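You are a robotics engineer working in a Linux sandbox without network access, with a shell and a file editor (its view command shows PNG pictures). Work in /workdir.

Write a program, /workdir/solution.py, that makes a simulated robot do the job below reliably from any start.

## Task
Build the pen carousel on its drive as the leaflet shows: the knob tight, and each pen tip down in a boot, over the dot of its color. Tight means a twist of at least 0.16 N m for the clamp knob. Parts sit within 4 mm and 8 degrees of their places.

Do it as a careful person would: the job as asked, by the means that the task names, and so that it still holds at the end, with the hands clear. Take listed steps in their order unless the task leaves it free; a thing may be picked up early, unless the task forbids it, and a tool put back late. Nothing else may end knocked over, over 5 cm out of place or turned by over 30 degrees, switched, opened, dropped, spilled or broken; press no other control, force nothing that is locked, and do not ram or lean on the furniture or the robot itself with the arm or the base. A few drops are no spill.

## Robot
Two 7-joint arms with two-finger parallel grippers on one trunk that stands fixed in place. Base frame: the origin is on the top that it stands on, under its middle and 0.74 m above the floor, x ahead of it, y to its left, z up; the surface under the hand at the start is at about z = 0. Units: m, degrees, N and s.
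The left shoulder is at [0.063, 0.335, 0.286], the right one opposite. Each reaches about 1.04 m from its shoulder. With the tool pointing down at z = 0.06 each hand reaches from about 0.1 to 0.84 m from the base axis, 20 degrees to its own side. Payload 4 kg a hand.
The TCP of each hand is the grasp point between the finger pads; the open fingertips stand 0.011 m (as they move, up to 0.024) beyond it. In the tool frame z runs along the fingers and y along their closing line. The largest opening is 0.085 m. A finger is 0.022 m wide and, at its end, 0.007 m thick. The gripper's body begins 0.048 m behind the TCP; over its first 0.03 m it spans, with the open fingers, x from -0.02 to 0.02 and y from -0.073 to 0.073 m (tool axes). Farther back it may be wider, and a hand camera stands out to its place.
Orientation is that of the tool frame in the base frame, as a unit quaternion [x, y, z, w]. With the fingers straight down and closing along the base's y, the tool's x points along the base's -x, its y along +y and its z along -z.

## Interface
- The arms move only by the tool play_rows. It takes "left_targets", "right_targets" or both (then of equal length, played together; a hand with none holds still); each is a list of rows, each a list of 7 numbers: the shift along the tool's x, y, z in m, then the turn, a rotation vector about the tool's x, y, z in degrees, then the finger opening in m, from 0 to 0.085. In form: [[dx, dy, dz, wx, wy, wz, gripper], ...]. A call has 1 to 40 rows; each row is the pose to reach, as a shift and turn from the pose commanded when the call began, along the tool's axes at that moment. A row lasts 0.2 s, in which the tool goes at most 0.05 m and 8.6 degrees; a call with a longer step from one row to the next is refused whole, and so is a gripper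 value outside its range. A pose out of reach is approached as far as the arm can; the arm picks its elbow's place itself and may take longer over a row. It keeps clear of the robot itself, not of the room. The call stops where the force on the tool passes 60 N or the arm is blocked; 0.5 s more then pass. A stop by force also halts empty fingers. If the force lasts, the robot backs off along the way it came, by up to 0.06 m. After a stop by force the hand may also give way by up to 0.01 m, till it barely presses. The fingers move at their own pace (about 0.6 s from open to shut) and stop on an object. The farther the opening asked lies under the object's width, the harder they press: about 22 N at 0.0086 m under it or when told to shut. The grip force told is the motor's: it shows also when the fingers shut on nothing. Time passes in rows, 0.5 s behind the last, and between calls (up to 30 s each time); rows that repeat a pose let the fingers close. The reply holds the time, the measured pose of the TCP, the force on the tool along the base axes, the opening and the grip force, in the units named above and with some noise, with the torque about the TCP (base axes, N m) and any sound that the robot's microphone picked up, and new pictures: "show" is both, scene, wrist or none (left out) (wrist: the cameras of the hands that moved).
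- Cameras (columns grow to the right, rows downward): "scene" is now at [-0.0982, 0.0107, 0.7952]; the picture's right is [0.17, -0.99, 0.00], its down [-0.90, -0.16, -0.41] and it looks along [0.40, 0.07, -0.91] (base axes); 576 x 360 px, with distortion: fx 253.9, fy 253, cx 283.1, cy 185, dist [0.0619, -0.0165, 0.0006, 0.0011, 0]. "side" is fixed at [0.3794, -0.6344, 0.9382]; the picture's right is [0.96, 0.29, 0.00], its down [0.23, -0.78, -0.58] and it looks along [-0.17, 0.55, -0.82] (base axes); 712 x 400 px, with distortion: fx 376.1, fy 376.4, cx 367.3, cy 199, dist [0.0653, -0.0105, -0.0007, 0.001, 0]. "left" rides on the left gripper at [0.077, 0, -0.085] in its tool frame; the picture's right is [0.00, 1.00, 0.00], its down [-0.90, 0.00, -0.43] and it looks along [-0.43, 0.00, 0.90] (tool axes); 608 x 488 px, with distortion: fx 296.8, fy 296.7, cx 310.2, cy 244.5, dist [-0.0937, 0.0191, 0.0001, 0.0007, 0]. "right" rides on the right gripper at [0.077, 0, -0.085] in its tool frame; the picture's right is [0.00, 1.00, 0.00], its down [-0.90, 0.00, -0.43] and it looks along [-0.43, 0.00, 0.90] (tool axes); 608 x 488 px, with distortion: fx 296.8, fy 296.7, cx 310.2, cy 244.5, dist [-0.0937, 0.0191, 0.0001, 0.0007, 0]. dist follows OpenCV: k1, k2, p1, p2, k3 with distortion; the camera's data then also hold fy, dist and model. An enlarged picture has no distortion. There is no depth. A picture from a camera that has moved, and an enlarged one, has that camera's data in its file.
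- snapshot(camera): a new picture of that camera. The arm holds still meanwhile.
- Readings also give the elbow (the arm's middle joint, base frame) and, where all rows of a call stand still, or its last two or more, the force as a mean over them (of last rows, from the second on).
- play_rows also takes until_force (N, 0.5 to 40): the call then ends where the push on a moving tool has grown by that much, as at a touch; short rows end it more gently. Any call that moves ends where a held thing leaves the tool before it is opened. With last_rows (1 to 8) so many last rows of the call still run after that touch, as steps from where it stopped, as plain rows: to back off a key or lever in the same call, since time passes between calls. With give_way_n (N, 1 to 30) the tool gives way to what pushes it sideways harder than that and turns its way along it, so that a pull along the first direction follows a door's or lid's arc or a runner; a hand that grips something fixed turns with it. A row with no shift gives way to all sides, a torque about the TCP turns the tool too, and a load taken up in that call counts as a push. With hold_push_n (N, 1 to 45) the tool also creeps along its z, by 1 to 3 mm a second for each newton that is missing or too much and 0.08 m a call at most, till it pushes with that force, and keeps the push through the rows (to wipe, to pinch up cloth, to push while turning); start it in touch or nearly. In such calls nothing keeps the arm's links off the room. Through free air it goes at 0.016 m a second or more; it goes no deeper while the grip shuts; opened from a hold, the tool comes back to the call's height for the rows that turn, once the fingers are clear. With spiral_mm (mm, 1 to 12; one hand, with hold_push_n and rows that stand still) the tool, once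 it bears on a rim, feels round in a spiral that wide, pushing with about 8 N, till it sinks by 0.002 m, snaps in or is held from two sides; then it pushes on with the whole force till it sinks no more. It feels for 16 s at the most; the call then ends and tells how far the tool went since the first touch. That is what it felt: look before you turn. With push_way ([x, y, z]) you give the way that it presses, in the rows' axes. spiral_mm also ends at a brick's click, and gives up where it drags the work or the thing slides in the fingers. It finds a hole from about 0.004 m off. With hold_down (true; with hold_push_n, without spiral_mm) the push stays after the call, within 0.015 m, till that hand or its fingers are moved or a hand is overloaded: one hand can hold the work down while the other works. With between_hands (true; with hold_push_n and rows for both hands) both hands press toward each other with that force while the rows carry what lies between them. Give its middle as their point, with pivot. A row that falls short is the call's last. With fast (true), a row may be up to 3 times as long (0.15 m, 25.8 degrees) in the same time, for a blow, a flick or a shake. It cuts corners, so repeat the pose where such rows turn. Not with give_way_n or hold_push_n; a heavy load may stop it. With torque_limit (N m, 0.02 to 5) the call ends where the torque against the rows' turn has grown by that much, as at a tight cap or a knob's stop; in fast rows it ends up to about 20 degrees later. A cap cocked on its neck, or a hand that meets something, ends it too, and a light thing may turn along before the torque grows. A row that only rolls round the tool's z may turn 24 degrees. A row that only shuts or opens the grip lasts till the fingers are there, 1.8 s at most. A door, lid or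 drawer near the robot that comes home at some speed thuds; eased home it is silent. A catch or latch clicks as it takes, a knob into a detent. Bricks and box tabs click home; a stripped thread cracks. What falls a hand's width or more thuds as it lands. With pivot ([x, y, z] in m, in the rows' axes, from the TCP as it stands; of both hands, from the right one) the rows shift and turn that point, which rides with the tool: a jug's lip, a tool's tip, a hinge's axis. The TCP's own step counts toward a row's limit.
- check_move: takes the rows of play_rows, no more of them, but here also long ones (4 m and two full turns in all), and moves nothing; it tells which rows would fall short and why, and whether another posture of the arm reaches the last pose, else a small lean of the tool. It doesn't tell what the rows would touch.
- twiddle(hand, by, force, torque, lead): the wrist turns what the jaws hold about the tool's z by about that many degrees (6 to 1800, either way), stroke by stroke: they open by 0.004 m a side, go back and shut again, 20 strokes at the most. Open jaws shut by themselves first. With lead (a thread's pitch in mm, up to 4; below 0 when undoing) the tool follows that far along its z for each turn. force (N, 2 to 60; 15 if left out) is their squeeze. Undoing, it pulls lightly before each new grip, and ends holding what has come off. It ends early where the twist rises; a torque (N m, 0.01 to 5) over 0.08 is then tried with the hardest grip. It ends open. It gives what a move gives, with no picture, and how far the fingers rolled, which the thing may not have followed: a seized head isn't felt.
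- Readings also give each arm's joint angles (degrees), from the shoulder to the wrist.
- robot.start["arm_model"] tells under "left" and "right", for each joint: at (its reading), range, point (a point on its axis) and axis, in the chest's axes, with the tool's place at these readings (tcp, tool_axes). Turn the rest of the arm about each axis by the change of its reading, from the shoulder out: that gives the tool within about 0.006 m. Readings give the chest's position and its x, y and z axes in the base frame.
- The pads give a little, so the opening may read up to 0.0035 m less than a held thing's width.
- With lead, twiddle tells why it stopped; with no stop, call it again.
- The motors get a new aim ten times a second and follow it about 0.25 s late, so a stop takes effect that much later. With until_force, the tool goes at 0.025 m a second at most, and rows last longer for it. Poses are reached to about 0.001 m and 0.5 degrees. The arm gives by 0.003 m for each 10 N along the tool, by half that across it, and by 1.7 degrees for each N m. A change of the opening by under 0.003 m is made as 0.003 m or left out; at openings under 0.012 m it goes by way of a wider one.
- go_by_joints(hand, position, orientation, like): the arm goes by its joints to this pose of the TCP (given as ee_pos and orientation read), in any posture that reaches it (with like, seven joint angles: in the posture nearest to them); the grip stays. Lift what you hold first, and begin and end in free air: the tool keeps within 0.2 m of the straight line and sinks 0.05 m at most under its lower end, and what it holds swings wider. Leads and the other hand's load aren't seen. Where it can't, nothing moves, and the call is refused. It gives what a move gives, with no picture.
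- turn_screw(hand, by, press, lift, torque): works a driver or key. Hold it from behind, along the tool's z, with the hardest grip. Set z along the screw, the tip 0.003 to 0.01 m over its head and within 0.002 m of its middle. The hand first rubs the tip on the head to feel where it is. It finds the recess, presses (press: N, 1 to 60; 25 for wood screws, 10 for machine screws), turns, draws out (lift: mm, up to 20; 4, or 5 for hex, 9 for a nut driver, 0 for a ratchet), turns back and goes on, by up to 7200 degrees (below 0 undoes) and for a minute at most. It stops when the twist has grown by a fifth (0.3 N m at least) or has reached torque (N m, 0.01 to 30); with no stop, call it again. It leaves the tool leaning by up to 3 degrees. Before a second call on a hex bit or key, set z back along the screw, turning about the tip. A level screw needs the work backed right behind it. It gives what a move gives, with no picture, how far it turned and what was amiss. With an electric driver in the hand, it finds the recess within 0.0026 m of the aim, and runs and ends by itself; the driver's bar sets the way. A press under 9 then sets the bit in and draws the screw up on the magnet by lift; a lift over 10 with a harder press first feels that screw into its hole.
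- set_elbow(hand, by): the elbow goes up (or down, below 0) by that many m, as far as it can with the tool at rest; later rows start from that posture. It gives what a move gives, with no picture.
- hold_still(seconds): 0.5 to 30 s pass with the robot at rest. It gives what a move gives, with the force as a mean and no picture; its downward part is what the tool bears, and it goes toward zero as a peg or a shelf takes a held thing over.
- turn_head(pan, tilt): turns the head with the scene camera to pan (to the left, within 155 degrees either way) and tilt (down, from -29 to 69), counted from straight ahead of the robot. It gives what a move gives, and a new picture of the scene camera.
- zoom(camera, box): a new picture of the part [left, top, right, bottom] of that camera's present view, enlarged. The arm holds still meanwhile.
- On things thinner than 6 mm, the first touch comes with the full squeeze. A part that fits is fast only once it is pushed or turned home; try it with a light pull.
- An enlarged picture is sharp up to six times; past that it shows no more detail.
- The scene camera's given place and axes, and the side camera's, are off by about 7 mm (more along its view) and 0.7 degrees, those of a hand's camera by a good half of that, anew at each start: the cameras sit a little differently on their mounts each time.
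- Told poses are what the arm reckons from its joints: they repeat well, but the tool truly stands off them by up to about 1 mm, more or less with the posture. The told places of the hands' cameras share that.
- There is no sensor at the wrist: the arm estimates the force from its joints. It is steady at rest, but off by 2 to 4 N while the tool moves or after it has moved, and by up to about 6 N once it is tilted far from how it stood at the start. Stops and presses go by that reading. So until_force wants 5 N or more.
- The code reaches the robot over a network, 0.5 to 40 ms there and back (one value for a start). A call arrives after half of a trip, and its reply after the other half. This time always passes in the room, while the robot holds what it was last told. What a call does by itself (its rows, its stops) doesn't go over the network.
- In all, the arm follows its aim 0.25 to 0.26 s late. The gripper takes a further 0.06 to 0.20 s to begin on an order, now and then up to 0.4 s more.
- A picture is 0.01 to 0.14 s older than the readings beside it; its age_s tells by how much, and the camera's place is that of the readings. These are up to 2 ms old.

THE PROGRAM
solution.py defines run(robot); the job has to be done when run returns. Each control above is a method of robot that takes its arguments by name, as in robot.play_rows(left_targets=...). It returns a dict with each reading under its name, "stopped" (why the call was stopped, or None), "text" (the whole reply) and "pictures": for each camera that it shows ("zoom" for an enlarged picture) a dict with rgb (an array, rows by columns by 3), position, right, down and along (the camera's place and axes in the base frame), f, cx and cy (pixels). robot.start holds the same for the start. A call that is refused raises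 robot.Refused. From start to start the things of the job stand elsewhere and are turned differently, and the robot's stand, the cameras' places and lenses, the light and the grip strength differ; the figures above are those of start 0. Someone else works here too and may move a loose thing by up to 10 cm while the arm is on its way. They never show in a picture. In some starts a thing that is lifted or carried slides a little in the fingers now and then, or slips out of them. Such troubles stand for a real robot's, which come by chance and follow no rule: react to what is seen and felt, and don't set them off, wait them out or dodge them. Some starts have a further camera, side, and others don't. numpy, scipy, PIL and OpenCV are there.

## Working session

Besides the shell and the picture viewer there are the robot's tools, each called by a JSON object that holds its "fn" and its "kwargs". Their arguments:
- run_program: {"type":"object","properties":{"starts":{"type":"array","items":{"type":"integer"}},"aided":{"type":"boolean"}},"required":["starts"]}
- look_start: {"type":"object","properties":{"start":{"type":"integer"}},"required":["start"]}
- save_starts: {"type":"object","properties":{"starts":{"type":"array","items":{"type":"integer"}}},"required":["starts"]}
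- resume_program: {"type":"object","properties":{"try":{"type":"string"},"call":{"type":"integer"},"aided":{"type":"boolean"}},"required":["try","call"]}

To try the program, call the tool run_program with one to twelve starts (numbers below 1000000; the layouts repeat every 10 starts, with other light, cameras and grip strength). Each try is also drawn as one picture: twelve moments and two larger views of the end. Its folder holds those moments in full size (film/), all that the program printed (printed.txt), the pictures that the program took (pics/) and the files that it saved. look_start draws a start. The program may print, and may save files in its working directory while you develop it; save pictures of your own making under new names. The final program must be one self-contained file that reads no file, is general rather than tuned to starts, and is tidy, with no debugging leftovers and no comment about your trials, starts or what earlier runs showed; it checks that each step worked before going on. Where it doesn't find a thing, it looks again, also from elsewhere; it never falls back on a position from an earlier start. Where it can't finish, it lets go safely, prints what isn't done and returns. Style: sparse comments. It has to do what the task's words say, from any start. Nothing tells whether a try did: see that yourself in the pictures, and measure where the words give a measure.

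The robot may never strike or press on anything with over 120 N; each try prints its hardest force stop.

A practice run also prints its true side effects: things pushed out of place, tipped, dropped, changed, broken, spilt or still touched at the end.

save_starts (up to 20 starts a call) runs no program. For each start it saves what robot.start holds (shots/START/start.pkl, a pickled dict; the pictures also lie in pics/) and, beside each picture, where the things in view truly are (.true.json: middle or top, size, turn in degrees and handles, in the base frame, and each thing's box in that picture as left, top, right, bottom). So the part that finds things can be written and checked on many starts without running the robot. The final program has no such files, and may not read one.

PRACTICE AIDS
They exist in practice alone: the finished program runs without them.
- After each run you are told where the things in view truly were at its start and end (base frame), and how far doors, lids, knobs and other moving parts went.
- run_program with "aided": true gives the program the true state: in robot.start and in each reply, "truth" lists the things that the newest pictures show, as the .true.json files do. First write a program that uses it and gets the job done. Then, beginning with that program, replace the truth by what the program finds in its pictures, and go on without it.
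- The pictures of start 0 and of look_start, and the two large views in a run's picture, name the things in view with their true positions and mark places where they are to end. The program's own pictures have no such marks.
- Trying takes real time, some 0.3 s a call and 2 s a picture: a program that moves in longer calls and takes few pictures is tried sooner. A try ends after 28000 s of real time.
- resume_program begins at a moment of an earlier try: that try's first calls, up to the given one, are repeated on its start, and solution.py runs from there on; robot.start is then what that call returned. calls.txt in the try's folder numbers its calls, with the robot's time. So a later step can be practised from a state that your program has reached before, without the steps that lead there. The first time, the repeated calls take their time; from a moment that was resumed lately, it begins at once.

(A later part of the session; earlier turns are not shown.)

{"fn": "run_program", "kwargs": {"starts": [20,21,23,24,26,27], "aided": true}}

```text
start 20: the program ran to its end; ended at 911 s after 339 calls; force stops 0; side effects: none; picture: runs/041_start20/film.png
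truly, at the start (base frame, m): carousel wheel middle [0.402, 0.28, 0.012], turned -96.0 degrees; rubber boot middle [0.392, -0.106, 0.01], turned -179.0 degrees; rubber boot middle [0.278, 0.223, 0.01], turned 129.0 degrees; rubber boot middle [0.204, 0.172, 0.01], turned 59.0 degrees; rubber boot middle [0.088, 0.145, 0.01], turned 167.0 degrees; rubber boot middle [0.504, -0.044, 0.01], turned -12.0 degrees; rubber boot middle [0.363, 0.143, 0.01], turned -75.0 degrees; rubber boot middle [0.26, 0.283, 0.01], turned -19.0 degrees; rubber boot middle [0.205, 0.334, 0.01], turned 7.0 degrees; spacer sleeve middle [0.408, -0.165, 0.009], turned -179.0 degrees; pen guide middle [0.502, -0.292, 0.01], turned 74.0 degrees; black plotter pen middle [0.303, -0.112, 0.007], turned -82.0 degrees; red plotter pen middle [0.095, -0.148, 0.008], turned 164.0 degrees; green plotter pen middle [0.293, -0.089, 0.007], turned -123.0 degrees; blue plotter pen middle [0.215, 0.068, 0.008], turned 151.0 degrees; purple plotter pen middle [0.141, 0.033, 0.008], turned 95.0 degrees
truly, at the end (base frame, m): carousel wheel middle [0.316, 0.025, 0.041], turned 180.0 degrees; rubber boot middle [0.392, -0.106, 0.01], turned -179.0 degrees; rubber boot middle [0.278, 0.223, 0.01], turned 129.0 degrees; rubber boot middle [0.204, 0.172, 0.01], turned 59.0 degrees; rubber boot middle [0.088, 0.145, 0.01], turned 167.0 degrees; rubber boot middle [0.504, -0.044, 0.01], turned -12.0 degrees; rubber boot middle [0.363, 0.143, 0.01], turned -75.0 degrees; rubber boot middle [0.26, 0.283, 0.01], turned -19.0 degrees; rubber boot middle [0.205, 0.334, 0.01], turned 7.0 degrees; spacer sleeve middle [0.316, 0.024, 0.062], turned -133.0 degrees; pen guide middle [0.316, 0.025, 0.08], turned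 -180.0 degrees; black plotter pen middle [0.303, -0.112, 0.007], turned -82.0 degrees; red plotter pen middle [0.095, -0.148, 0.008], turned 164.0 degrees; green plotter pen middle [0.293, -0.089, 0.007], turned -123.0 degrees; blue plotter pen middle [0.215, 0.068, 0.008], turned 151.0 degrees; purple plotter pen middle [0.141, 0.033, 0.008], turned 95.0 degrees
48 END dropped wheel
48 test drop
80 test drop
112 END dropped guide
112 test drop
147 END dropped knob
147 test drop
204 the knob doesn't seem to sit right
315 the knob isn't in sight
338 END tight True

start 21: the program ran to its end; ended at 771 s after 214 calls; force stops 0; side effects: none; picture: runs/041_start21/film.png
truly, at the start (base frame, m): carousel wheel middle [0.416, 0.243, 0.012], turned -17.0 degrees; rubber boot middle [0.169, 0.156, 0.01], turned -105.0 degrees; rubber boot middle [0.112, 0.211, 0.01], turned -127.0 degrees; rubber boot middle [0.383, 0.049, 0.01], turned 162.0 degrees; rubber boot middle [0.209, 0.309, 0.01], turned 144.0 degrees; rubber boot middle [0.281, -0.126, 0.01], turned 162.0 degrees; rubber boot middle [0.358, 0.393, 0.01], turned 50.0 degrees; rubber boot middle [0.244, 0.217, 0.01], turned 157.0 degrees; rubber boot middle [0.111, 0.066, 0.01], turned -14.0 degrees; spacer sleeve middle [0.411, 0.005, 0.009], turned -43.0 degrees; pen guide middle [0.238, -0.403, 0.01], turned 131.0 degrees; black plotter pen middle [0.155, -0.094, 0.008], turned 88.0 degrees; red plotter pen middle [0.319, -0.243, 0.008], turned -88.0 degrees; green plotter pen middle [0.012, -0.219, 0.008], turned 154.0 degrees; blue plotter pen middle [0.401, -0.041, 0.008], turned -98.0 degrees; purple plotter pen middle [0.289, -0.188, 0.008], turned -59.0 degrees
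truly, at the end (base frame, m): carousel wheel middle [0.266, 0.025, 0.041], turned -180.0 degrees; rubber boot middle [0.169, 0.156, 0.01], turned -105.0 degrees; rubber boot middle [0.112, 0.211, 0.01], turned -127.0 degrees; rubber boot middle [0.383, 0.049, 0.01], turned 162.0 degrees; rubber boot middle [0.209, 0.309, 0.01], turned 144.0 degrees; rubber boot middle [0.281, -0.126, 0.01], turned 162.0 degrees; rubber boot middle [0.358, 0.393, 0.01], turned 50.0 degrees; rubber boot middle [0.244, 0.217, 0.01], turned 157.0 degrees; rubber boot middle [0.111, 0.066, 0.01], turned -14.0 degrees; spacer sleeve middle [0.266, 0.026, 0.062], turned 174.0 degrees; pen guide middle [0.266, 0.025, 0.08], turned -90.0 degrees; black plotter pen middle [0.155, -0.094, 0.008], turned 88.0 degrees; red plotter pen middle [0.319, -0.243, 0.008], turned -88.0 degrees; green plotter pen middle [0.012, -0.219, 0.008], turned 154.0 degrees; blue plotter pen middle [0.401, -0.041, 0.008], turned -98.0 degrees; purple plotter pen middle [0.289, -0.188, 0.008], turned -59.0 degrees
47 END dropped wheel
47 test drop
84 END dropped sleeve
84 test drop
121 END dropped guide
121 test drop
158 END dropped knob
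158 test drop
213 END tight True

start 23: the program ran to its end; ended at 569 s after 195 calls; force stops 0; side effects: none; picture: runs/041_start23/film.png
truly, at the start (base frame, m): carousel wheel middle [0.405, 0.199, 0.012], turned 120.0 degrees; rubber boot middle [0.205, -0.071, 0.01], turned -69.0 degrees; rubber boot middle [0.301, 0.347, 0.01], turned 62.0 degrees; rubber boot middle [0.361, 0.085, 0.01], turned -155.0 degrees; rubber boot middle [0.199, 0.152, 0.01], turned 98.0 degrees; rubber boot middle [0.177, 0.023, 0.01], turned 50.0 degrees; rubber boot middle [0.522, -0.124, 0.01], turned 162.0 degrees; rubber boot middle [0.406, 0.086, 0.01], turned 79.0 degrees; rubber boot middle [0.175, -0.034, 0.01], turned 33.0 degrees; spacer sleeve middle [0.17, -0.339, 0.009], turned -120.0 degrees; pen guide middle [0.464, -0.334, 0.01], turned 136.0 degrees; black plotter pen middle [0.475, -0.042, 0.008], turned 96.0 degrees; red plotter pen middle [0.358, -0.173, 0.008], turned -1.0 degrees; green plotter pen middle [0.322, -0.387, 0.008], turned 129.0 degrees; blue plotter pen middle [0.134, -0.126, 0.008], turned 174.0 degrees; purple plotter pen middle [0.21, -0.416, 0.008], turned 90.0 degrees
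truly, at the end (base frame, m): carousel wheel middle [0.316, -0.025, 0.041], turned 90.0 degrees; rubber boot middle [0.205, -0.071, 0.01], turned -69.0 degrees; rubber boot middle [0.301, 0.347, 0.01], turned 62.0 degrees; rubber boot middle [0.361, 0.085, 0.01], turned -155.0 degrees; rubber boot middle [0.199, 0.152, 0.01], turned 98.0 degrees; rubber boot middle [0.177, 0.023, 0.01], turned 50.0 degrees; rubber boot middle [0.522, -0.124, 0.01], turned 162.0 degrees; rubber boot middle [0.406, 0.086, 0.01], turned 79.0 degrees; rubber boot middle [0.175, -0.034, 0.01], turned 33.0 degrees; spacer sleeve middle [0.315, -0.025, 0.062], turned 126.0 degrees; pen guide middle [0.316, -0.025, 0.08], turned -180.0 degrees; black plotter pen middle [0.475, -0.042, 0.008], turned 96.0 degrees; red plotter pen middle [0.358, -0.173, 0.008], turned -1.0 degrees; green plotter pen middle [0.322, -0.387, 0.008], turned 129.0 degrees; blue plotter pen middle [0.134, -0.126, 0.008], turned 174.0 degrees; purple plotter pen middle [0.21, -0.416, 0.008], turned 90.0 degrees
47 END dropped wheel
47 test drop
82 END dropped sleeve
82 test drop
114 END dropped guide
114 test drop
148 END dropped knob
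148 test drop
191 END tight True

start 24: the program ran to its end; ended at 754 s after 265 calls; force stops 0; side effects: none; picture: runs/041_start24/film.png
truly, at the start (base frame, m): carousel wheel middle [0.352, 0.257, 0.012], turned 7.0 degrees; rubber boot middle [0.402, 0.028, 0.01], turned -6.0 degrees; rubber boot middle [0.142, 0.118, 0.01], turned -35.0 degrees; rubber boot middle [0.408, 0.118, 0.01], turned 2.0 degrees; rubber boot middle [0.183, -0.086, 0.01], turned -161.0 degrees; rubber boot middle [0.374, -0.215, 0.01], turned -140.0 degrees; rubber boot middle [0.338, 0.091, 0.01], turned 144.0 degrees; rubber boot middle [0.265, 0.092, 0.01], turned -130.0 degrees; rubber boot middle [0.339, 0.139, 0.01], turned 11.0 degrees; spacer sleeve middle [0.496, -0.04, 0.009], turned 176.0 degrees; pen guide middle [0.374, -0.329, 0.01], turned 172.0 degrees; black plotter pen middle [0.487, -0.227, 0.008], turned -127.0 degrees; red plotter pen middle [0.209, -0.213, 0.008], turned 120.0 degrees; green plotter pen middle [0.154, -0.302, 0.008], turned 94.0 degrees; blue plotter pen middle [0.133, -0.015, 0.008], turned 148.0 degrees; purple plotter pen middle [0.33, -0.42, 0.008], turned 87.0 degrees
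truly, at the end (base frame, m): carousel wheel middle [0.316, -0.075, 0.041], turned 0.0 degrees; rubber boot middle [0.402, 0.028, 0.01], turned -6.0 degrees; rubber boot middle [0.142, 0.118, 0.01], turned -35.0 degrees; rubber boot middle [0.408, 0.118, 0.01], turned 2.0 degrees; rubber boot middle [0.183, -0.086, 0.01], turned -161.0 degrees; rubber boot middle [0.374, -0.215, 0.01], turned -140.0 degrees; rubber boot middle [0.338, 0.091, 0.01], turned 144.0 degrees; rubber boot middle [0.265, 0.092, 0.01], turned -130.0 degrees; rubber boot middle [0.339, 0.139, 0.01], turned 11.0 degrees; spacer sleeve middle [0.316, -0.075, 0.062], turned -22.0 degrees; pen guide middle [0.316, -0.075, 0.08], turned -90.0 degrees; black plotter pen middle [0.487, -0.227, 0.008], turned -127.0 degrees; red plotter pen middle [0.209, -0.213, 0.008], turned 120.0 degrees; green plotter pen middle [0.154, -0.302, 0.008], turned 94.0 degrees; blue plotter pen middle [0.133, -0.015, 0.008], turned 148.0 degrees; purple plotter pen middle [0.33, -0.42, 0.008], turned 87.0 degrees
47 END dropped wheel
47 test drop
79 stopped (left hand): slip
92 the sleeve isn't where it was
144 END dropped guide
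144 test drop
179 END dropped knob
179 test drop
220 the knob doesn't seem to sit right
236 stopped in row 3 (right hand): slip
264 END tight True

start 26: the program ran to its end; ended at 2358 s after 912 calls; force stops 0; side effects: none; picture: runs/041_start26/film.png
truly, at the start (base frame, m): carousel wheel middle [0.072, 0.164, 0.012], turned -149.0 degrees; rubber boot middle [0.477, -0.162, 0.01], turned 3.0 degrees; rubber boot middle [0.336, 0.13, 0.01], turned 59.0 degrees; rubber boot middle [0.455, 0.221, 0.01], turned 32.0 degrees; rubber boot middle [0.415, 0.115, 0.01], turned 111.0 degrees; rubber boot middle [0.339, -0.295, 0.01], turned -8.0 degrees; rubber boot middle [0.252, 0.111, 0.01], turned -81.0 degrees; rubber boot middle [0.238, 0.172, 0.01], turned -88.0 degrees; rubber boot middle [0.198, -0.013, 0.01], turned -164.0 degrees; spacer sleeve middle [0.382, 0.011, 0.009], turned -56.0 degrees; pen guide middle [0.407, -0.461, 0.01], turned 65.0 degrees; black plotter pen middle [0.336, -0.248, 0.008], turned -73.0 degrees; red plotter pen middle [0.462, -0.091, 0.008], turned 71.0 degrees; blue plotter pen middle [0.203, 0.039, 0.008], turned 44.0 degrees; purple plotter pen middle [0.479, -0.275, 0.008], turned -28.0 degrees; orange plotter pen middle [0.114, -0.233, 0.008], turned 133.0 degrees
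truly, at the end (base frame, m): carousel wheel middle [0.316, -0.125, 0.041], turned 90.0 degrees; rubber boot middle [0.477, -0.162, 0.01], turned 3.0 degrees; rubber boot middle [0.336, 0.13, 0.01], turned 59.0 degrees; rubber boot middle [0.455, 0.221, 0.01], turned 32.0 degrees; rubber boot middle [0.415, 0.115, 0.01], turned 111.0 degrees; rubber boot middle [0.339, -0.295, 0.01], turned -8.0 degrees; rubber boot middle [0.252, 0.111, 0.01], turned -81.0 degrees; rubber boot middle [0.238, 0.172, 0.01], turned -88.0 degrees; rubber boot middle [0.198, -0.013, 0.01], turned -164.0 degrees; spacer sleeve middle [0.485, 0.064, 0.013], turned -46.0 degrees; pen guide middle [0.407, -0.461, 0.01], turned 65.0 degrees; black plotter pen middle [0.336, -0.248, 0.008], turned -73.0 degrees; red plotter pen middle [0.462, -0.091, 0.008], turned 71.0 degrees; green plotter pen middle [0.223, -0.488, 0.007], turned -92.0 degrees; blue plotter pen middle [0.203, 0.039, 0.008], turned 44.0 degrees; purple plotter pen middle [0.479, -0.275, 0.008], turned -28.0 degrees
49 END dropped wheel
49 test drop
82 END dropped sleeve
82 test drop
177 the sleeve isn't in sight
281 the sleeve isn't in sight
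383 the sleeve isn't in sight
490 the sleeve isn't in sight
600 the sleeve isn't in sight
704 the sleeve isn't in sight
811 the sleeve isn't in sight
910 the sleeve isn't in sight
910 END failed the sleeve isn't in sight

start 27: the program ran to its end; ended at 1026 s after 378 calls; force stops 0; side effects: none; picture: runs/041_start27/film.png
truly, at the start (base frame, m): carousel wheel middle [0.399, 0.086, 0.012], turned -165.0 degrees; rubber boot middle [0.253, 0.246, 0.01], turned 8.0 degrees; rubber boot middle [0.475, -0.06, 0.01], turned -89.0 degrees; rubber boot middle [0.235, 0.048, 0.01], turned 130.0 degrees; rubber boot middle [0.127, 0.039, 0.01], turned -14.0 degrees; rubber boot middle [0.415, -0.202, 0.01], turned 59.0 degrees; rubber boot middle [0.446, -0.022, 0.01], turned 20.0 degrees; rubber boot middle [0.305, 0.194, 0.01], turned -176.0 degrees; rubber boot middle [0.439, 0.222, 0.01], turned 179.0 degrees; spacer sleeve middle [0.345, -0.203, 0.009], turned 18.0 degrees; pen guide middle [0.348, -0.295, 0.01], turned 179.0 degrees; black plotter pen middle [0.379, -0.068, 0.008], turned 50.0 degrees; red plotter pen middle [0.135, -0.159, 0.008], turned 90.0 degrees; green plotter pen middle [0.124, -0.046, 0.008], turned 124.0 degrees; blue plotter pen middle [0.018, -0.103, 0.008], turned -58.0 degrees; purple plotter pen middle [0.184, -0.422, 0.007], turned 90.0 degrees
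truly, at the end (base frame, m): carousel wheel middle [0.266, -0.075, 0.041], turned -180.0 degrees; rubber boot middle [0.253, 0.246, 0.01], turned 8.0 degrees; rubber boot middle [0.475, -0.06, 0.01], turned -89.0 degrees; rubber boot middle [0.235, 0.048, 0.01], turned 130.0 degrees; rubber boot middle [0.127, 0.039, 0.01], turned -14.0 degrees; rubber boot middle [0.415, -0.202, 0.01], turned 59.0 degrees; rubber boot middle [0.446, -0.022, 0.01], turned 20.0 degrees; rubber boot middle [0.305, 0.194, 0.01], turned -176.0 degrees; rubber boot middle [0.439, 0.222, 0.01], turned 179.0 degrees; spacer sleeve middle [0.266, -0.075, 0.062], turned -24.0 degrees; pen guide middle [0.266, -0.075, 0.08], turned -90.0 degrees; black plotter pen middle [0.379, -0.068, 0.008], turned 50.0 degrees; red plotter pen middle [0.135, -0.159, 0.008], turned 90.0 degrees; green plotter pen middle [0.124, -0.046, 0.008], turned 124.0 degrees; blue plotter pen middle [0.018, -0.103, 0.008], turned -58.0 degrees; purple plotter pen middle [0.184, -0.422, 0.007], turned 90.0 degrees
47 END dropped wheel
47 test drop
83 END dropped sleeve
83 test drop
196 the sleeve isn't in sight
273 END dropped guide
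273 test drop
309 END dropped knob
309 test drop
353 the knob doesn't seem to sit right
375 END tight True
```

```bash
cd /workdir && grep -E "^##" runs/041_start26/trace.txt | cut -c1-150 | sed -n 14,62p; echo; grep -E "^##" runs/041_start27/trace.txt | cut -c1-150 | sed -n 16,110p | grep -vE "carrier|load"
```

```text
##    track sleeve [ 0.3051 -0.2912  0.    ] 0.96 0.96  
## take sleeve None right cost 0.3 [0.3825 0.0112 0.0085] 0.025 0.037000000000000005 0
## END dropped sleeve
## TROUBLE test drop
## hunt sleeve None [0.4846 0.0619 0.01  ] 3
##    locate sleeve [0.5701 0.0613 0.0165] [ 0.25  0.88 -0.41] support 0.43 colour 1.00 open 0.52
## hunt sleeve None [-0.0902 -0.0766  0.01  ] 0
## hunt sleeve None [-0.0936 -0.135   0.01  ] 0
## hunt sleeve None [-0.1299 -0.0792  0.01  ] 0
## hunt sleeve None [-0.0874  0.2353  0.01  ] 3
##    locate sleeve [-0.1417  0.2015  0.0744] [-0.03 -0.28 -0.96] support 0.19 colour 1.00 open 1.47
## hunt sleeve None [0.1036 0.5142 0.01  ] 0
## hunt sleeve None [-0.0926  0.4445  0.01  ] 2
##    locate sleeve [-0.1032  0.4077  0.028 ] [-0.16 -0.21 -0.96] support 0.28 colour 1.00 open 1.37
## hunt sleeve None [-0.1181  0.4168  0.01  ] 0
## hunt sleeve None [ 0.3227 -0.3297  0.008 ] 3
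##    locate sleeve [ 0.2407 -0.3037  0.124 ] [0. 0. 1.] support 0.00 colour 0.35 open -0.48
## hunt sleeve None [ 0.2283 -0.3295  0.008 ] 3
##    locate sleeve [ 0.1443 -0.4115  0.05  ] [0. 0. 1.] support 0.00 colour 0.35 open -1.46
## hunt sleeve None [ 0.3226 -0.4097  0.008 ] 3
##    locate sleeve [ 0.2406 -0.4717  0.11  ] [0. 0. 1.] support 0.00 colour 0.35 open -0.34
## hunt sleeve None [ 0.2282 -0.4095  0.008 ] 3
##    locate sleeve [ 0.1562 -0.3335  0.12  ] [0. 0. 1.] support 0.00 colour 0.35 open -1.23
## TROUBLE the sleeve isn't in sight
## hunt sleeve None [0.4924 0.0684 0.01  ] 3
##    locate sleeve [0.5782 0.0663 0.0253] [-0.55 -0.06 -0.83] support 0.31 colour 0.99 open 0.83
## hunt sleeve None [ 0.3168 -0.1243  0.04  ] 3
##    locate sleeve [ 0.352  -0.1479  0.0307] [ 0.09  0.35 -0.93] support 0.45 colour 0.35 open 1.12
## hunt sleeve None [-0.0789 -0.3116  0.01  ] 0
## hunt sleeve None [-0.0786  0.1182  0.01  ] 2
##    locate sleeve [-0.1354  0.1168  0.0335] [0.16 0.09 0.98] support 0.26 colour 1.00 open -1.59
## hunt sleeve None [-0.081  -0.4152  0.01  ] 3
##    locate sleeve [-0.15   -0.3968  0.0204] [0.31 0.16 0.94] support 0.25 colour 1.00 open -1.61
## hunt sleeve None [-0.0754  0.4476  0.01  ] 2
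##    locate sleeve [-0.08    0.5394  0.0315] [-0.33 -0.04  0.94] support 0.04 colour 1.00 open -1.17
## hunt sleeve None [ 0.3227 -0.3297  0.008 ] 3
##    locate sleeve [ 0.2447 -0.2477  0.072 ] [0. 0. 1.] support 0.00 colour 0.35 open -2.16
## hunt sleeve None [ 0.2283 -0.3295  0.008 ] 3
##    locate sleeve [ 0.3043 -0.4095  0.026 ] [0. 0. 1.] support 0.00 colour 0.35 open -1.45
## hunt sleeve None [ 0.3226 -0.4097  0.008 ] 3
##    locate sleeve [ 0.4072 -0.4439  0.0322] [-0.61 -0.43 -0.66] support 0.48 colour 0.35 open 0.44
## hunt sleeve None [ 0.2282 -0.4095  0.008 ] 3
##    locate sleeve [ 0.3062 -0.3275  0.072 ] [0. 0. 1.] support 0.00 colour 0.35 open -2.25
## TROUBLE the sleeve isn't in sight
## hunt sleeve None [0.4911 0.0678 0.01  ] 3
##    locate sleeve [0.5687 0.0653 0.0265] [-0.15  0.38 -0.91] support 0.31 colour 1.00 open 1.28
## hunt sleeve None [ 0.3168 -0.1243  0.04  ] 3
##    locate sleeve [ 0.3588 -0.1723  0.0167] [-0.09  0.27 -0.96] support 0.63 colour 0.35 open 0.76
## hunt sleeve None [-0.1168  0.2608  0.01  ] 3

## END dropped sleeve
## TROUBLE test drop
## hunt sleeve None [ 0.4531 -0.4855  0.01  ] 3
##    locate sleeve [ 0.4513 -0.4876  0.015 ] [-0.69 -0.46 -0.56] support 0.45 colour 0.76 open 0.78
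## hunt sleeve None [-0.1236 -0.428   0.01  ] 3
##    locate sleeve [-0.1797 -0.4437  0.038 ] [-0.36 -0.35 -0.86] support 0.23 colour 1.00 open 1.15
## hunt sleeve None [-0.1231 -0.3356  0.01  ] 3
##    locate sleeve [-0.1659 -0.3387  0.0411] [0.36 0.18 0.91] support 0.24 colour 1.00 open -1.77
## hunt sleeve None [-0.1239 -0.1555  0.01  ] 0
## hunt sleeve None [-0.1244 -0.1127  0.01  ] 0
## hunt sleeve None [-0.1238  0.2024  0.01  ] 2
##    locate sleeve [-0.1484  0.1641  0.0322] [ 0.04 -0.07 -1.  ] support 0.27 colour 1.00 open 1.48
## hunt sleeve None [-0.1259 -0.1977  0.01  ] 0
## hunt sleeve None [-0.1253  0.0969  0.01  ] 0
## hunt sleeve None [-0.1241  0.2308  0.01  ] 2
##    locate sleeve [-0.1815  0.1929  0.0196] [0.3  0.15 0.94] support 0.16 colour 1.00 open -1.23
## hunt sleeve None [-0.1254  0.484   0.01  ] 2
##    locate sleeve [-0.1878  0.4541  0.0281] [0.17 0.36 0.92] support 0.20 colour 1.00 open -1.18
## hunt sleeve None [ 0.2712 -0.3594  0.008 ] 3
##    locate sleeve [ 0.2432 -0.4314  0.108 ] [0. 0. 1.] support 0.00 colour 0.35 open -0.96
## hunt sleeve None [ 0.2708 -0.2794  0.008 ] 3
##    locate sleeve [ 0.3448 -0.3554  0.068 ] [0. 0. 1.] support 0.00 colour 0.35 open -1.26
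## hunt sleeve None [ 0.1768 -0.3598  0.008 ] 3
##    locate sleeve [ 0.2548 -0.4378  0.102 ] [0. 0. 1.] support 0.00 colour 0.35 open -1.02
## hunt sleeve None [ 0.1764 -0.2798  0.008 ] 3
##    locate sleeve [ 0.2584 -0.3098  0.116 ] [0. 0. 1.] support 0.00 colour 0.35 open -0.94
## TROUBLE the sleeve isn't in sight
## hunt sleeve None [ 0.2665 -0.0744  0.04  ] 3
##    locate sleeve [ 0.3111 -0.074   0.0269] [-0.24 -0.31 -0.92] support 0.49 colour 0.35 open 1.07
## hunt sleeve None [ 0.451  -0.4921  0.01  ] 3
##    locate sleeve [ 0.4521 -0.4876  0.013 ] [-0.1   1.   -0.01] support 0.75 colour 0.71 open 0.13
##    track sleeve [0.8611 0.5671 0.    ] 0.66 0.66  
## take sleeve None right cost 6.0 [ 0.453  -0.4871  0.013 ] 0.025 0.037000000000000005 0
## lay [ 0.45   -0.48    0.0133] cost 2.1
##    track sleeve [-0.8024  0.4045  0.    ] 0.76 0.76  
## take sleeve None right cost 2.8 [ 0.4492 -0.4796  0.0126] 0.025 0.037000000000000005 35
##    seat Seat(kind='sleeve', dot=None) fall 3.1 cost 0.3 [-0.2375 -0.1102  0.1467]
##    confirm sleeve [-0.8473 -0.4971  0.0331] 0.89
##    track guide [0.1978 0.0835 0.    ] 0.72 0.72  
## take guide None right cost 0.4 [ 0.3484 -0.2948  0.01  ] 0.028 0.04 0
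## END dropped guide
## TROUBLE test drop
## hunt guide None [ 0.396  -0.3345  0.01  ] 3
##    locate guide [ 0.3945 -0.3318  0.0104] [-0. -0.  1.] support 0.78 colour 0.97 open 1.75
##    track guide [-0.4293  0.094   0.    ] 0.76 0.76  
## take guide None right cost 0.4 [ 0.3941 -0.3317  0.0104] 0.028 0.04 0
##    seat Seat(kind='guide', dot=None) fall 0.9 cost 0.2 [-0.789   0.1708  0.1648]
##    confirm guide [0.0495 0.1374 0.0056] 0.77
##    track knob [0.2269 0.141  0.    ] 0.98 0.98  
## take knob None right cost 0.3 [ 0.4948 -0.3794  0.012 ] 0.0292 0.0412 0
## END dropped knob
## TROUBLE test drop
## hunt knob None [ 0.4309 -0.4339  0.01  ] 3
##    locate knob [ 0.4292 -0.4328  0.0129] [ 0.02 -0.   -1.  ] support 0.78 colour 0.94 open -1.73
##    track knob [0.0596 0.1741 0.    ] 0.88 0.88  
## take knob None right cost 5.9 [ 0.4293 -0.4327  0.0129] 0.0292 0.0412 45
## lay [ 0.39   -0.33    0.0153] cost 2.2
##    track knob [-0.0703  0.4472  0.    ] 0.78 0.78  
## take knob None right cost 0.9 [ 0.3899 -0.3296  0.0146] 0.0292 0.0412 35
##    seat Seat(kind='knob', dot=None) fall 1.3 cost 0.1 [ 0.3968 -0.305   0.5989]
##    confirm knob [ 0.0271 -0.8635 -1.8176] 0.8
## TROUBLE the knob doesn't seem to sit right
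## hunt knob None [ 0.2665 -0.0744  0.04  ] 3
##    locate knob [ 0.2667 -0.0742  0.1077] [-0.02 -0.    1.  ] support 0.83 colour 0.75 open -1.13
##    knob [ 0.2667 -0.0741  0.0897] 0.9 2
## END tight True
```

View /workdir/runs/041_start26/film.png

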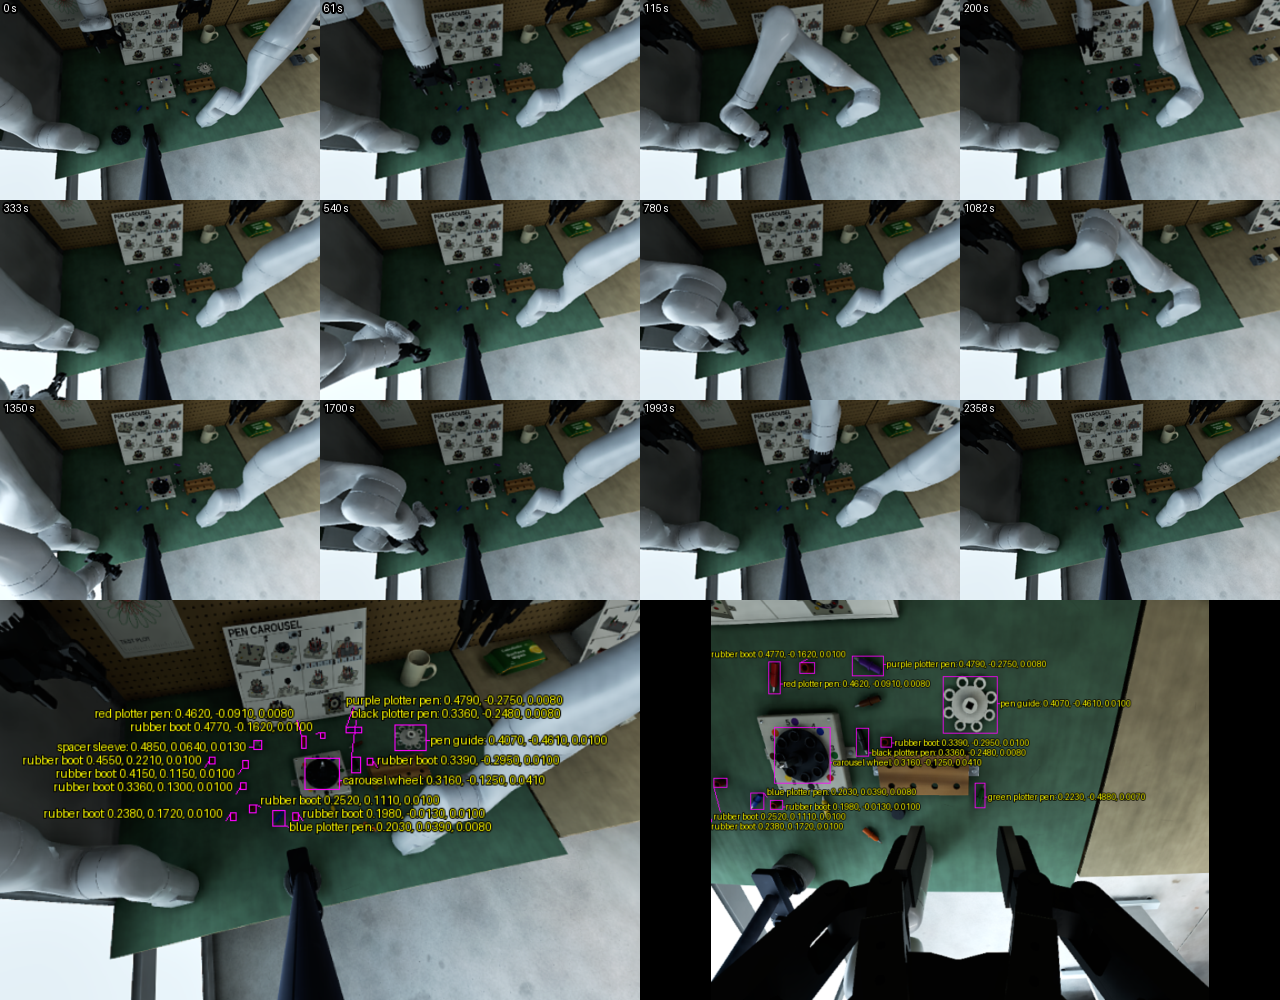

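```bash
cd /workdir && for s in 20 24 21 23; do echo "== $s"; grep -E "^##" runs/041_start$s/trace.txt | cut -c1-150 | awk '/dropped knob/{p=1} p' | grep -vE "carrier|colour 0.35|\] 0$" | grep -vE "^## hunt" | head -32; done; grep -E "^##" runs/041_start24/trace.txt | cut -c1-150 | awk '/take sleeve/{p=1} /take guide/{p=0} p'; cat x11.py | head -30
```

```text
== 20
## END dropped knob
## TROUBLE test drop
##    locate knob [ 0.4868 -0.3384  0.0128] [-0.    0.02 -1.  ] support 0.81 colour 0.89 open -1.83
##    track knob [-0.2472 -0.2592  0.    ] 0.86 0.86  
## take knob None right cost 5.8 [ 0.4865 -0.3386  0.0128] 0.0292 0.0412 44
## lay [ 0.45   -0.21    0.0153] cost 1.2
##    track knob [ 4.7968 -2.1253  0.    ] 0.37 0.81  
## take knob None right cost 0.6 [ 0.4548 -0.2121  0.0146] 0.0292 0.0412 45
##    load knob [-0.0035  0.3415 -0.0023] 0.69 [0. 0. 0.] False
## lay [ 0.45   -0.21    0.0127] cost 0.6
##    track knob [-0.2244 -1.7577  0.    ] 0.91 0.91  
## take knob None right cost 0.2 [ 0.4498 -0.2118  0.012 ] 0.0292 0.0412 0
##    load knob [0.0006 0.7102 0.0004] 0.81 [0. 0. 0.] True
##    feel 3.2 [ 0.9674 -0.3542  2.4709]
##    seat Seat(kind='knob', dot=None) fall -0.8 cost 0.1 [ 1.5674 -1.2542 -1.5291]
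##    confirm knob [ 1.1946 -1.5368 -0.6633] 0.99
## TROUBLE the knob doesn't seem to sit right
##    locate knob [0.3164 0.0232 0.1076] [-0.01  0.01  1.  ] support 0.86 colour 0.53 open -1.22
##    locate knob [0.3259 0.0334 0.1018] [-0.61 -0.75  0.26] support 0.57 colour 0.44 open -0.40
##    locate knob [ 0.3166 -0.0564  0.0069] [-0.21  0.34 -0.92] support 0.40 colour 0.43 open 1.15
##    locate knob [-0.0872  0.2314  0.0268] [ 0.07 -0.8   0.6 ] support 0.39 colour 0.95 open -1.12
##    locate knob [-0.1069  0.5087  0.0119] [-0.43 -0.71  0.56] support 0.34 colour 0.98 open -1.10
##    locate knob [-0.0891  0.583   0.0096] [ 0.93 -0.13  0.35] support 0.41 colour 0.40 open -0.35
##    locate knob [ 0.3301 -0.0986  0.0674] [-0.08  0.58 -0.81] support 0.54 colour 0.38 open 1.85
##    locate knob [ 0.309  -0.0964  0.0445] [ 0.14  0.74 -0.66] support 0.69 colour 0.47 open 1.58
## TROUBLE the knob isn't in sight
##    locate knob [0.3162 0.0233 0.1078] [-0.01  0.    1.  ] support 0.85 colour 0.71 open -1.22
##    knob [0.3165 0.0233 0.0896] 0.89 2
## END tight True
== 24
## END dropped knob
## TROUBLE test drop
##    locate knob [ 0.4556 -0.4807  0.0155] [-0.14 -0.99  0.  ] support 0.73 colour 0.78 open 0.02
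##    track knob [-0.1421  0.1574  0.    ] 0.82 0.82  
## take knob None right cost 6.2 [ 0.4555 -0.4806  0.0155] 0.0292 0.0412 0
## lay [ 0.45   -0.48    0.0153] cost 1.7
##    track knob [-0.4596 -0.3026  0.    ] 0.80 0.8  
## take knob None right cost 1.0 [ 0.4495 -0.4803  0.0146] 0.0292 0.0412 35
##    load knob [ 0.     -0.4873  0.    ] 0.57 [0. 0. 0.] True
##    feel 5.0 [ 0.0599 -0.4158  4.2925]
##    seat Seat(kind='knob', dot=None) fall -0.7 cost 0.1 [-2.7401  0.4842 -1.4075]
##    confirm knob [-0.5788 -2.3484 -0.3713] 0.72
## TROUBLE the knob doesn't seem to sit right
##    locate knob [ 0.3157 -0.0746  0.1193] [ 0.02 -0.   -1.  ] support 0.58 colour 0.93 open -0.16
##    track knob [ 0.1022 -0.2055  0.    ] 0.56 0.56  
## take knob None right cost 8.8 [ 0.3158 -0.0748  0.1193] 0.0292 0.0412 -44
## TROUBLE stopped in row 3 (right hand): the held thing left the tool; the commanded pose is now the measured one
##    locate knob [ 0.2485 -0.1416  0.0095] [-0.13  0.15  0.98] support 0.55 colour 0.39 open -1.25
##    locate knob [ 0.3158 -0.0743  0.1074] [-0.01 -0.01  1.  ] support 0.82 colour 0.80 open -1.18
##    knob [ 0.3161 -0.074   0.0894] 0.83 2
## END tight True
== 21
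## END dropped knob
## TROUBLE test drop
##    locate knob [0.3558 0.1157 0.0153] [-0.42 -0.91  0.  ] support 0.63 colour 0.84 open -0.17
##    track knob [-0.0467  0.1439  0.    ] 0.77 0.77  
## take knob None left cost 6.4 [0.3558 0.1158 0.0153] 0.0292 0.0412 0
## lay [0.39   0.21   0.0153] cost 1.4
##    track knob [-5.0953  0.4545  0.    ] 0.41 0.64  
## take knob None left cost 1.1 [0.3849 0.2105 0.0146] 0.0292 0.0412 -35
##    load knob [-0.0001  0.2644 -0.    ] 0.84 [0. 0. 0.] True
##    seat Seat(kind='knob', dot=None) fall 2.8 cost 0.2 [-1.4779 -1.1324  2.091 ]
##    confirm knob [-0.6619  0.7649 -0.2011] 0.91
##    knob [0.2668 0.025  0.0893] 0.88 2
## END tight True
== 23
## END dropped knob
## TROUBLE test drop
##    locate knob [ 0.4634 -0.3624  0.0159] [ 0.14 -0.99 -0.01] support 0.75 colour 0.78 open 0.00
##    track knob [-0.2198  0.0319  0.    ] 0.74 0.74  
## take knob None right cost 2.0 [ 0.4632 -0.3624  0.0159] 0.0292 0.0412 -35
##    load knob [0.0001 0.0612 0.0001] 0.94 [0. 0. 0.] True
##    seat Seat(kind='knob', dot=None) fall 0.3 cost 0.2 [ 0.8142 -0.0276 -0.44  ]
##    confirm knob [0.7931 0.7504 0.1522] 0.9
##    knob [ 0.3148 -0.0244  0.0902] 0.85 2
## END tight True
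## take sleeve None left cost 0.3 [ 0.4956 -0.04    0.0085] 0.025 0.037000000000000005 0
## TROUBLE stopped (left hand): the held thing left the tool; the commanded pose is now the measured one
## hunt sleeve None [0.4372 0.0809 0.01  ] 3
##    locate sleeve [0.4413 0.0826 0.0121] [ 0.48 -0.14 -0.87] support 0.51 colour 0.77 open 1.37
##    track sleeve [-0.8099  3.0881  0.    ] 0.41 0.41  
## TROUBLE the sleeve isn't where it was
## hunt sleeve None [0.4385 0.0796 0.01  ] 3
##    locate sleeve [0.4409 0.0825 0.0129] [-0.98 -0.21 -0.06] support 0.62 colour 0.70 open 0.16
##    track sleeve [-0.4493  0.0728  0.    ] 0.74 0.77  
## take sleeve None left cost 6.3 [0.4404 0.0825 0.0129] 0.025 0.037000000000000005 -20
## lay [0.45   0.24   0.0106] cost 1.1
##    track sleeve [ 0.042  -0.3451 -1.4187] 0.63 0.85  
## take sleeve None left cost 0.4 [0.45   0.2397 0.0085] 0.025 0.037000000000000005 0
##    load sleeve [0.     1.0878 0.    ] 0.97 [0. 0. 0.] True
##    carrier [ 0.1222 -0.0048 -0.0112] 0.2 0.77
##    seat Seat(kind='sleeve', dot=None) fall 2.7 cost 0.2 [ 0.2943  0.0114 -0.3023]
##    confirm sleeve [-0.0919  0.5763 -0.2174] 0.89
##    track guide [ 0.6339 -0.222   0.    ] 0.71 0.72  
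from x7 import *
def world2(run,k,i0,cls=None):
    L=load(run); job=(cls or Builder)(Fake(k%10)); V=[]
    for arm in job.arms: job.park(arm)
    for arm in job.arms[::-1]:
        W=[view(l) for l in L[i0:i0+18] if l['hand']==arm.name]
        rough=job.drive if job.drive is not None else max(map(spot_drive,W[:6]),key=lambda t:t[0])[1]
        assert job.adjust(arm,W[:6],W[6:],rough); V+=W[:6]
    job.map_room(V)
    return L,V,job
if __name__=='__main__':
    L,V,job=world2(sys.argv[1],int(sys.argv[1].split('start')[1]),int(sys.argv[2]))
    cv2.imwrite('v/a.png',picture(job,V))
    P=job.room.parts
    print({n:sum(p.kind==n for p in P) for n in SHAPES})
```

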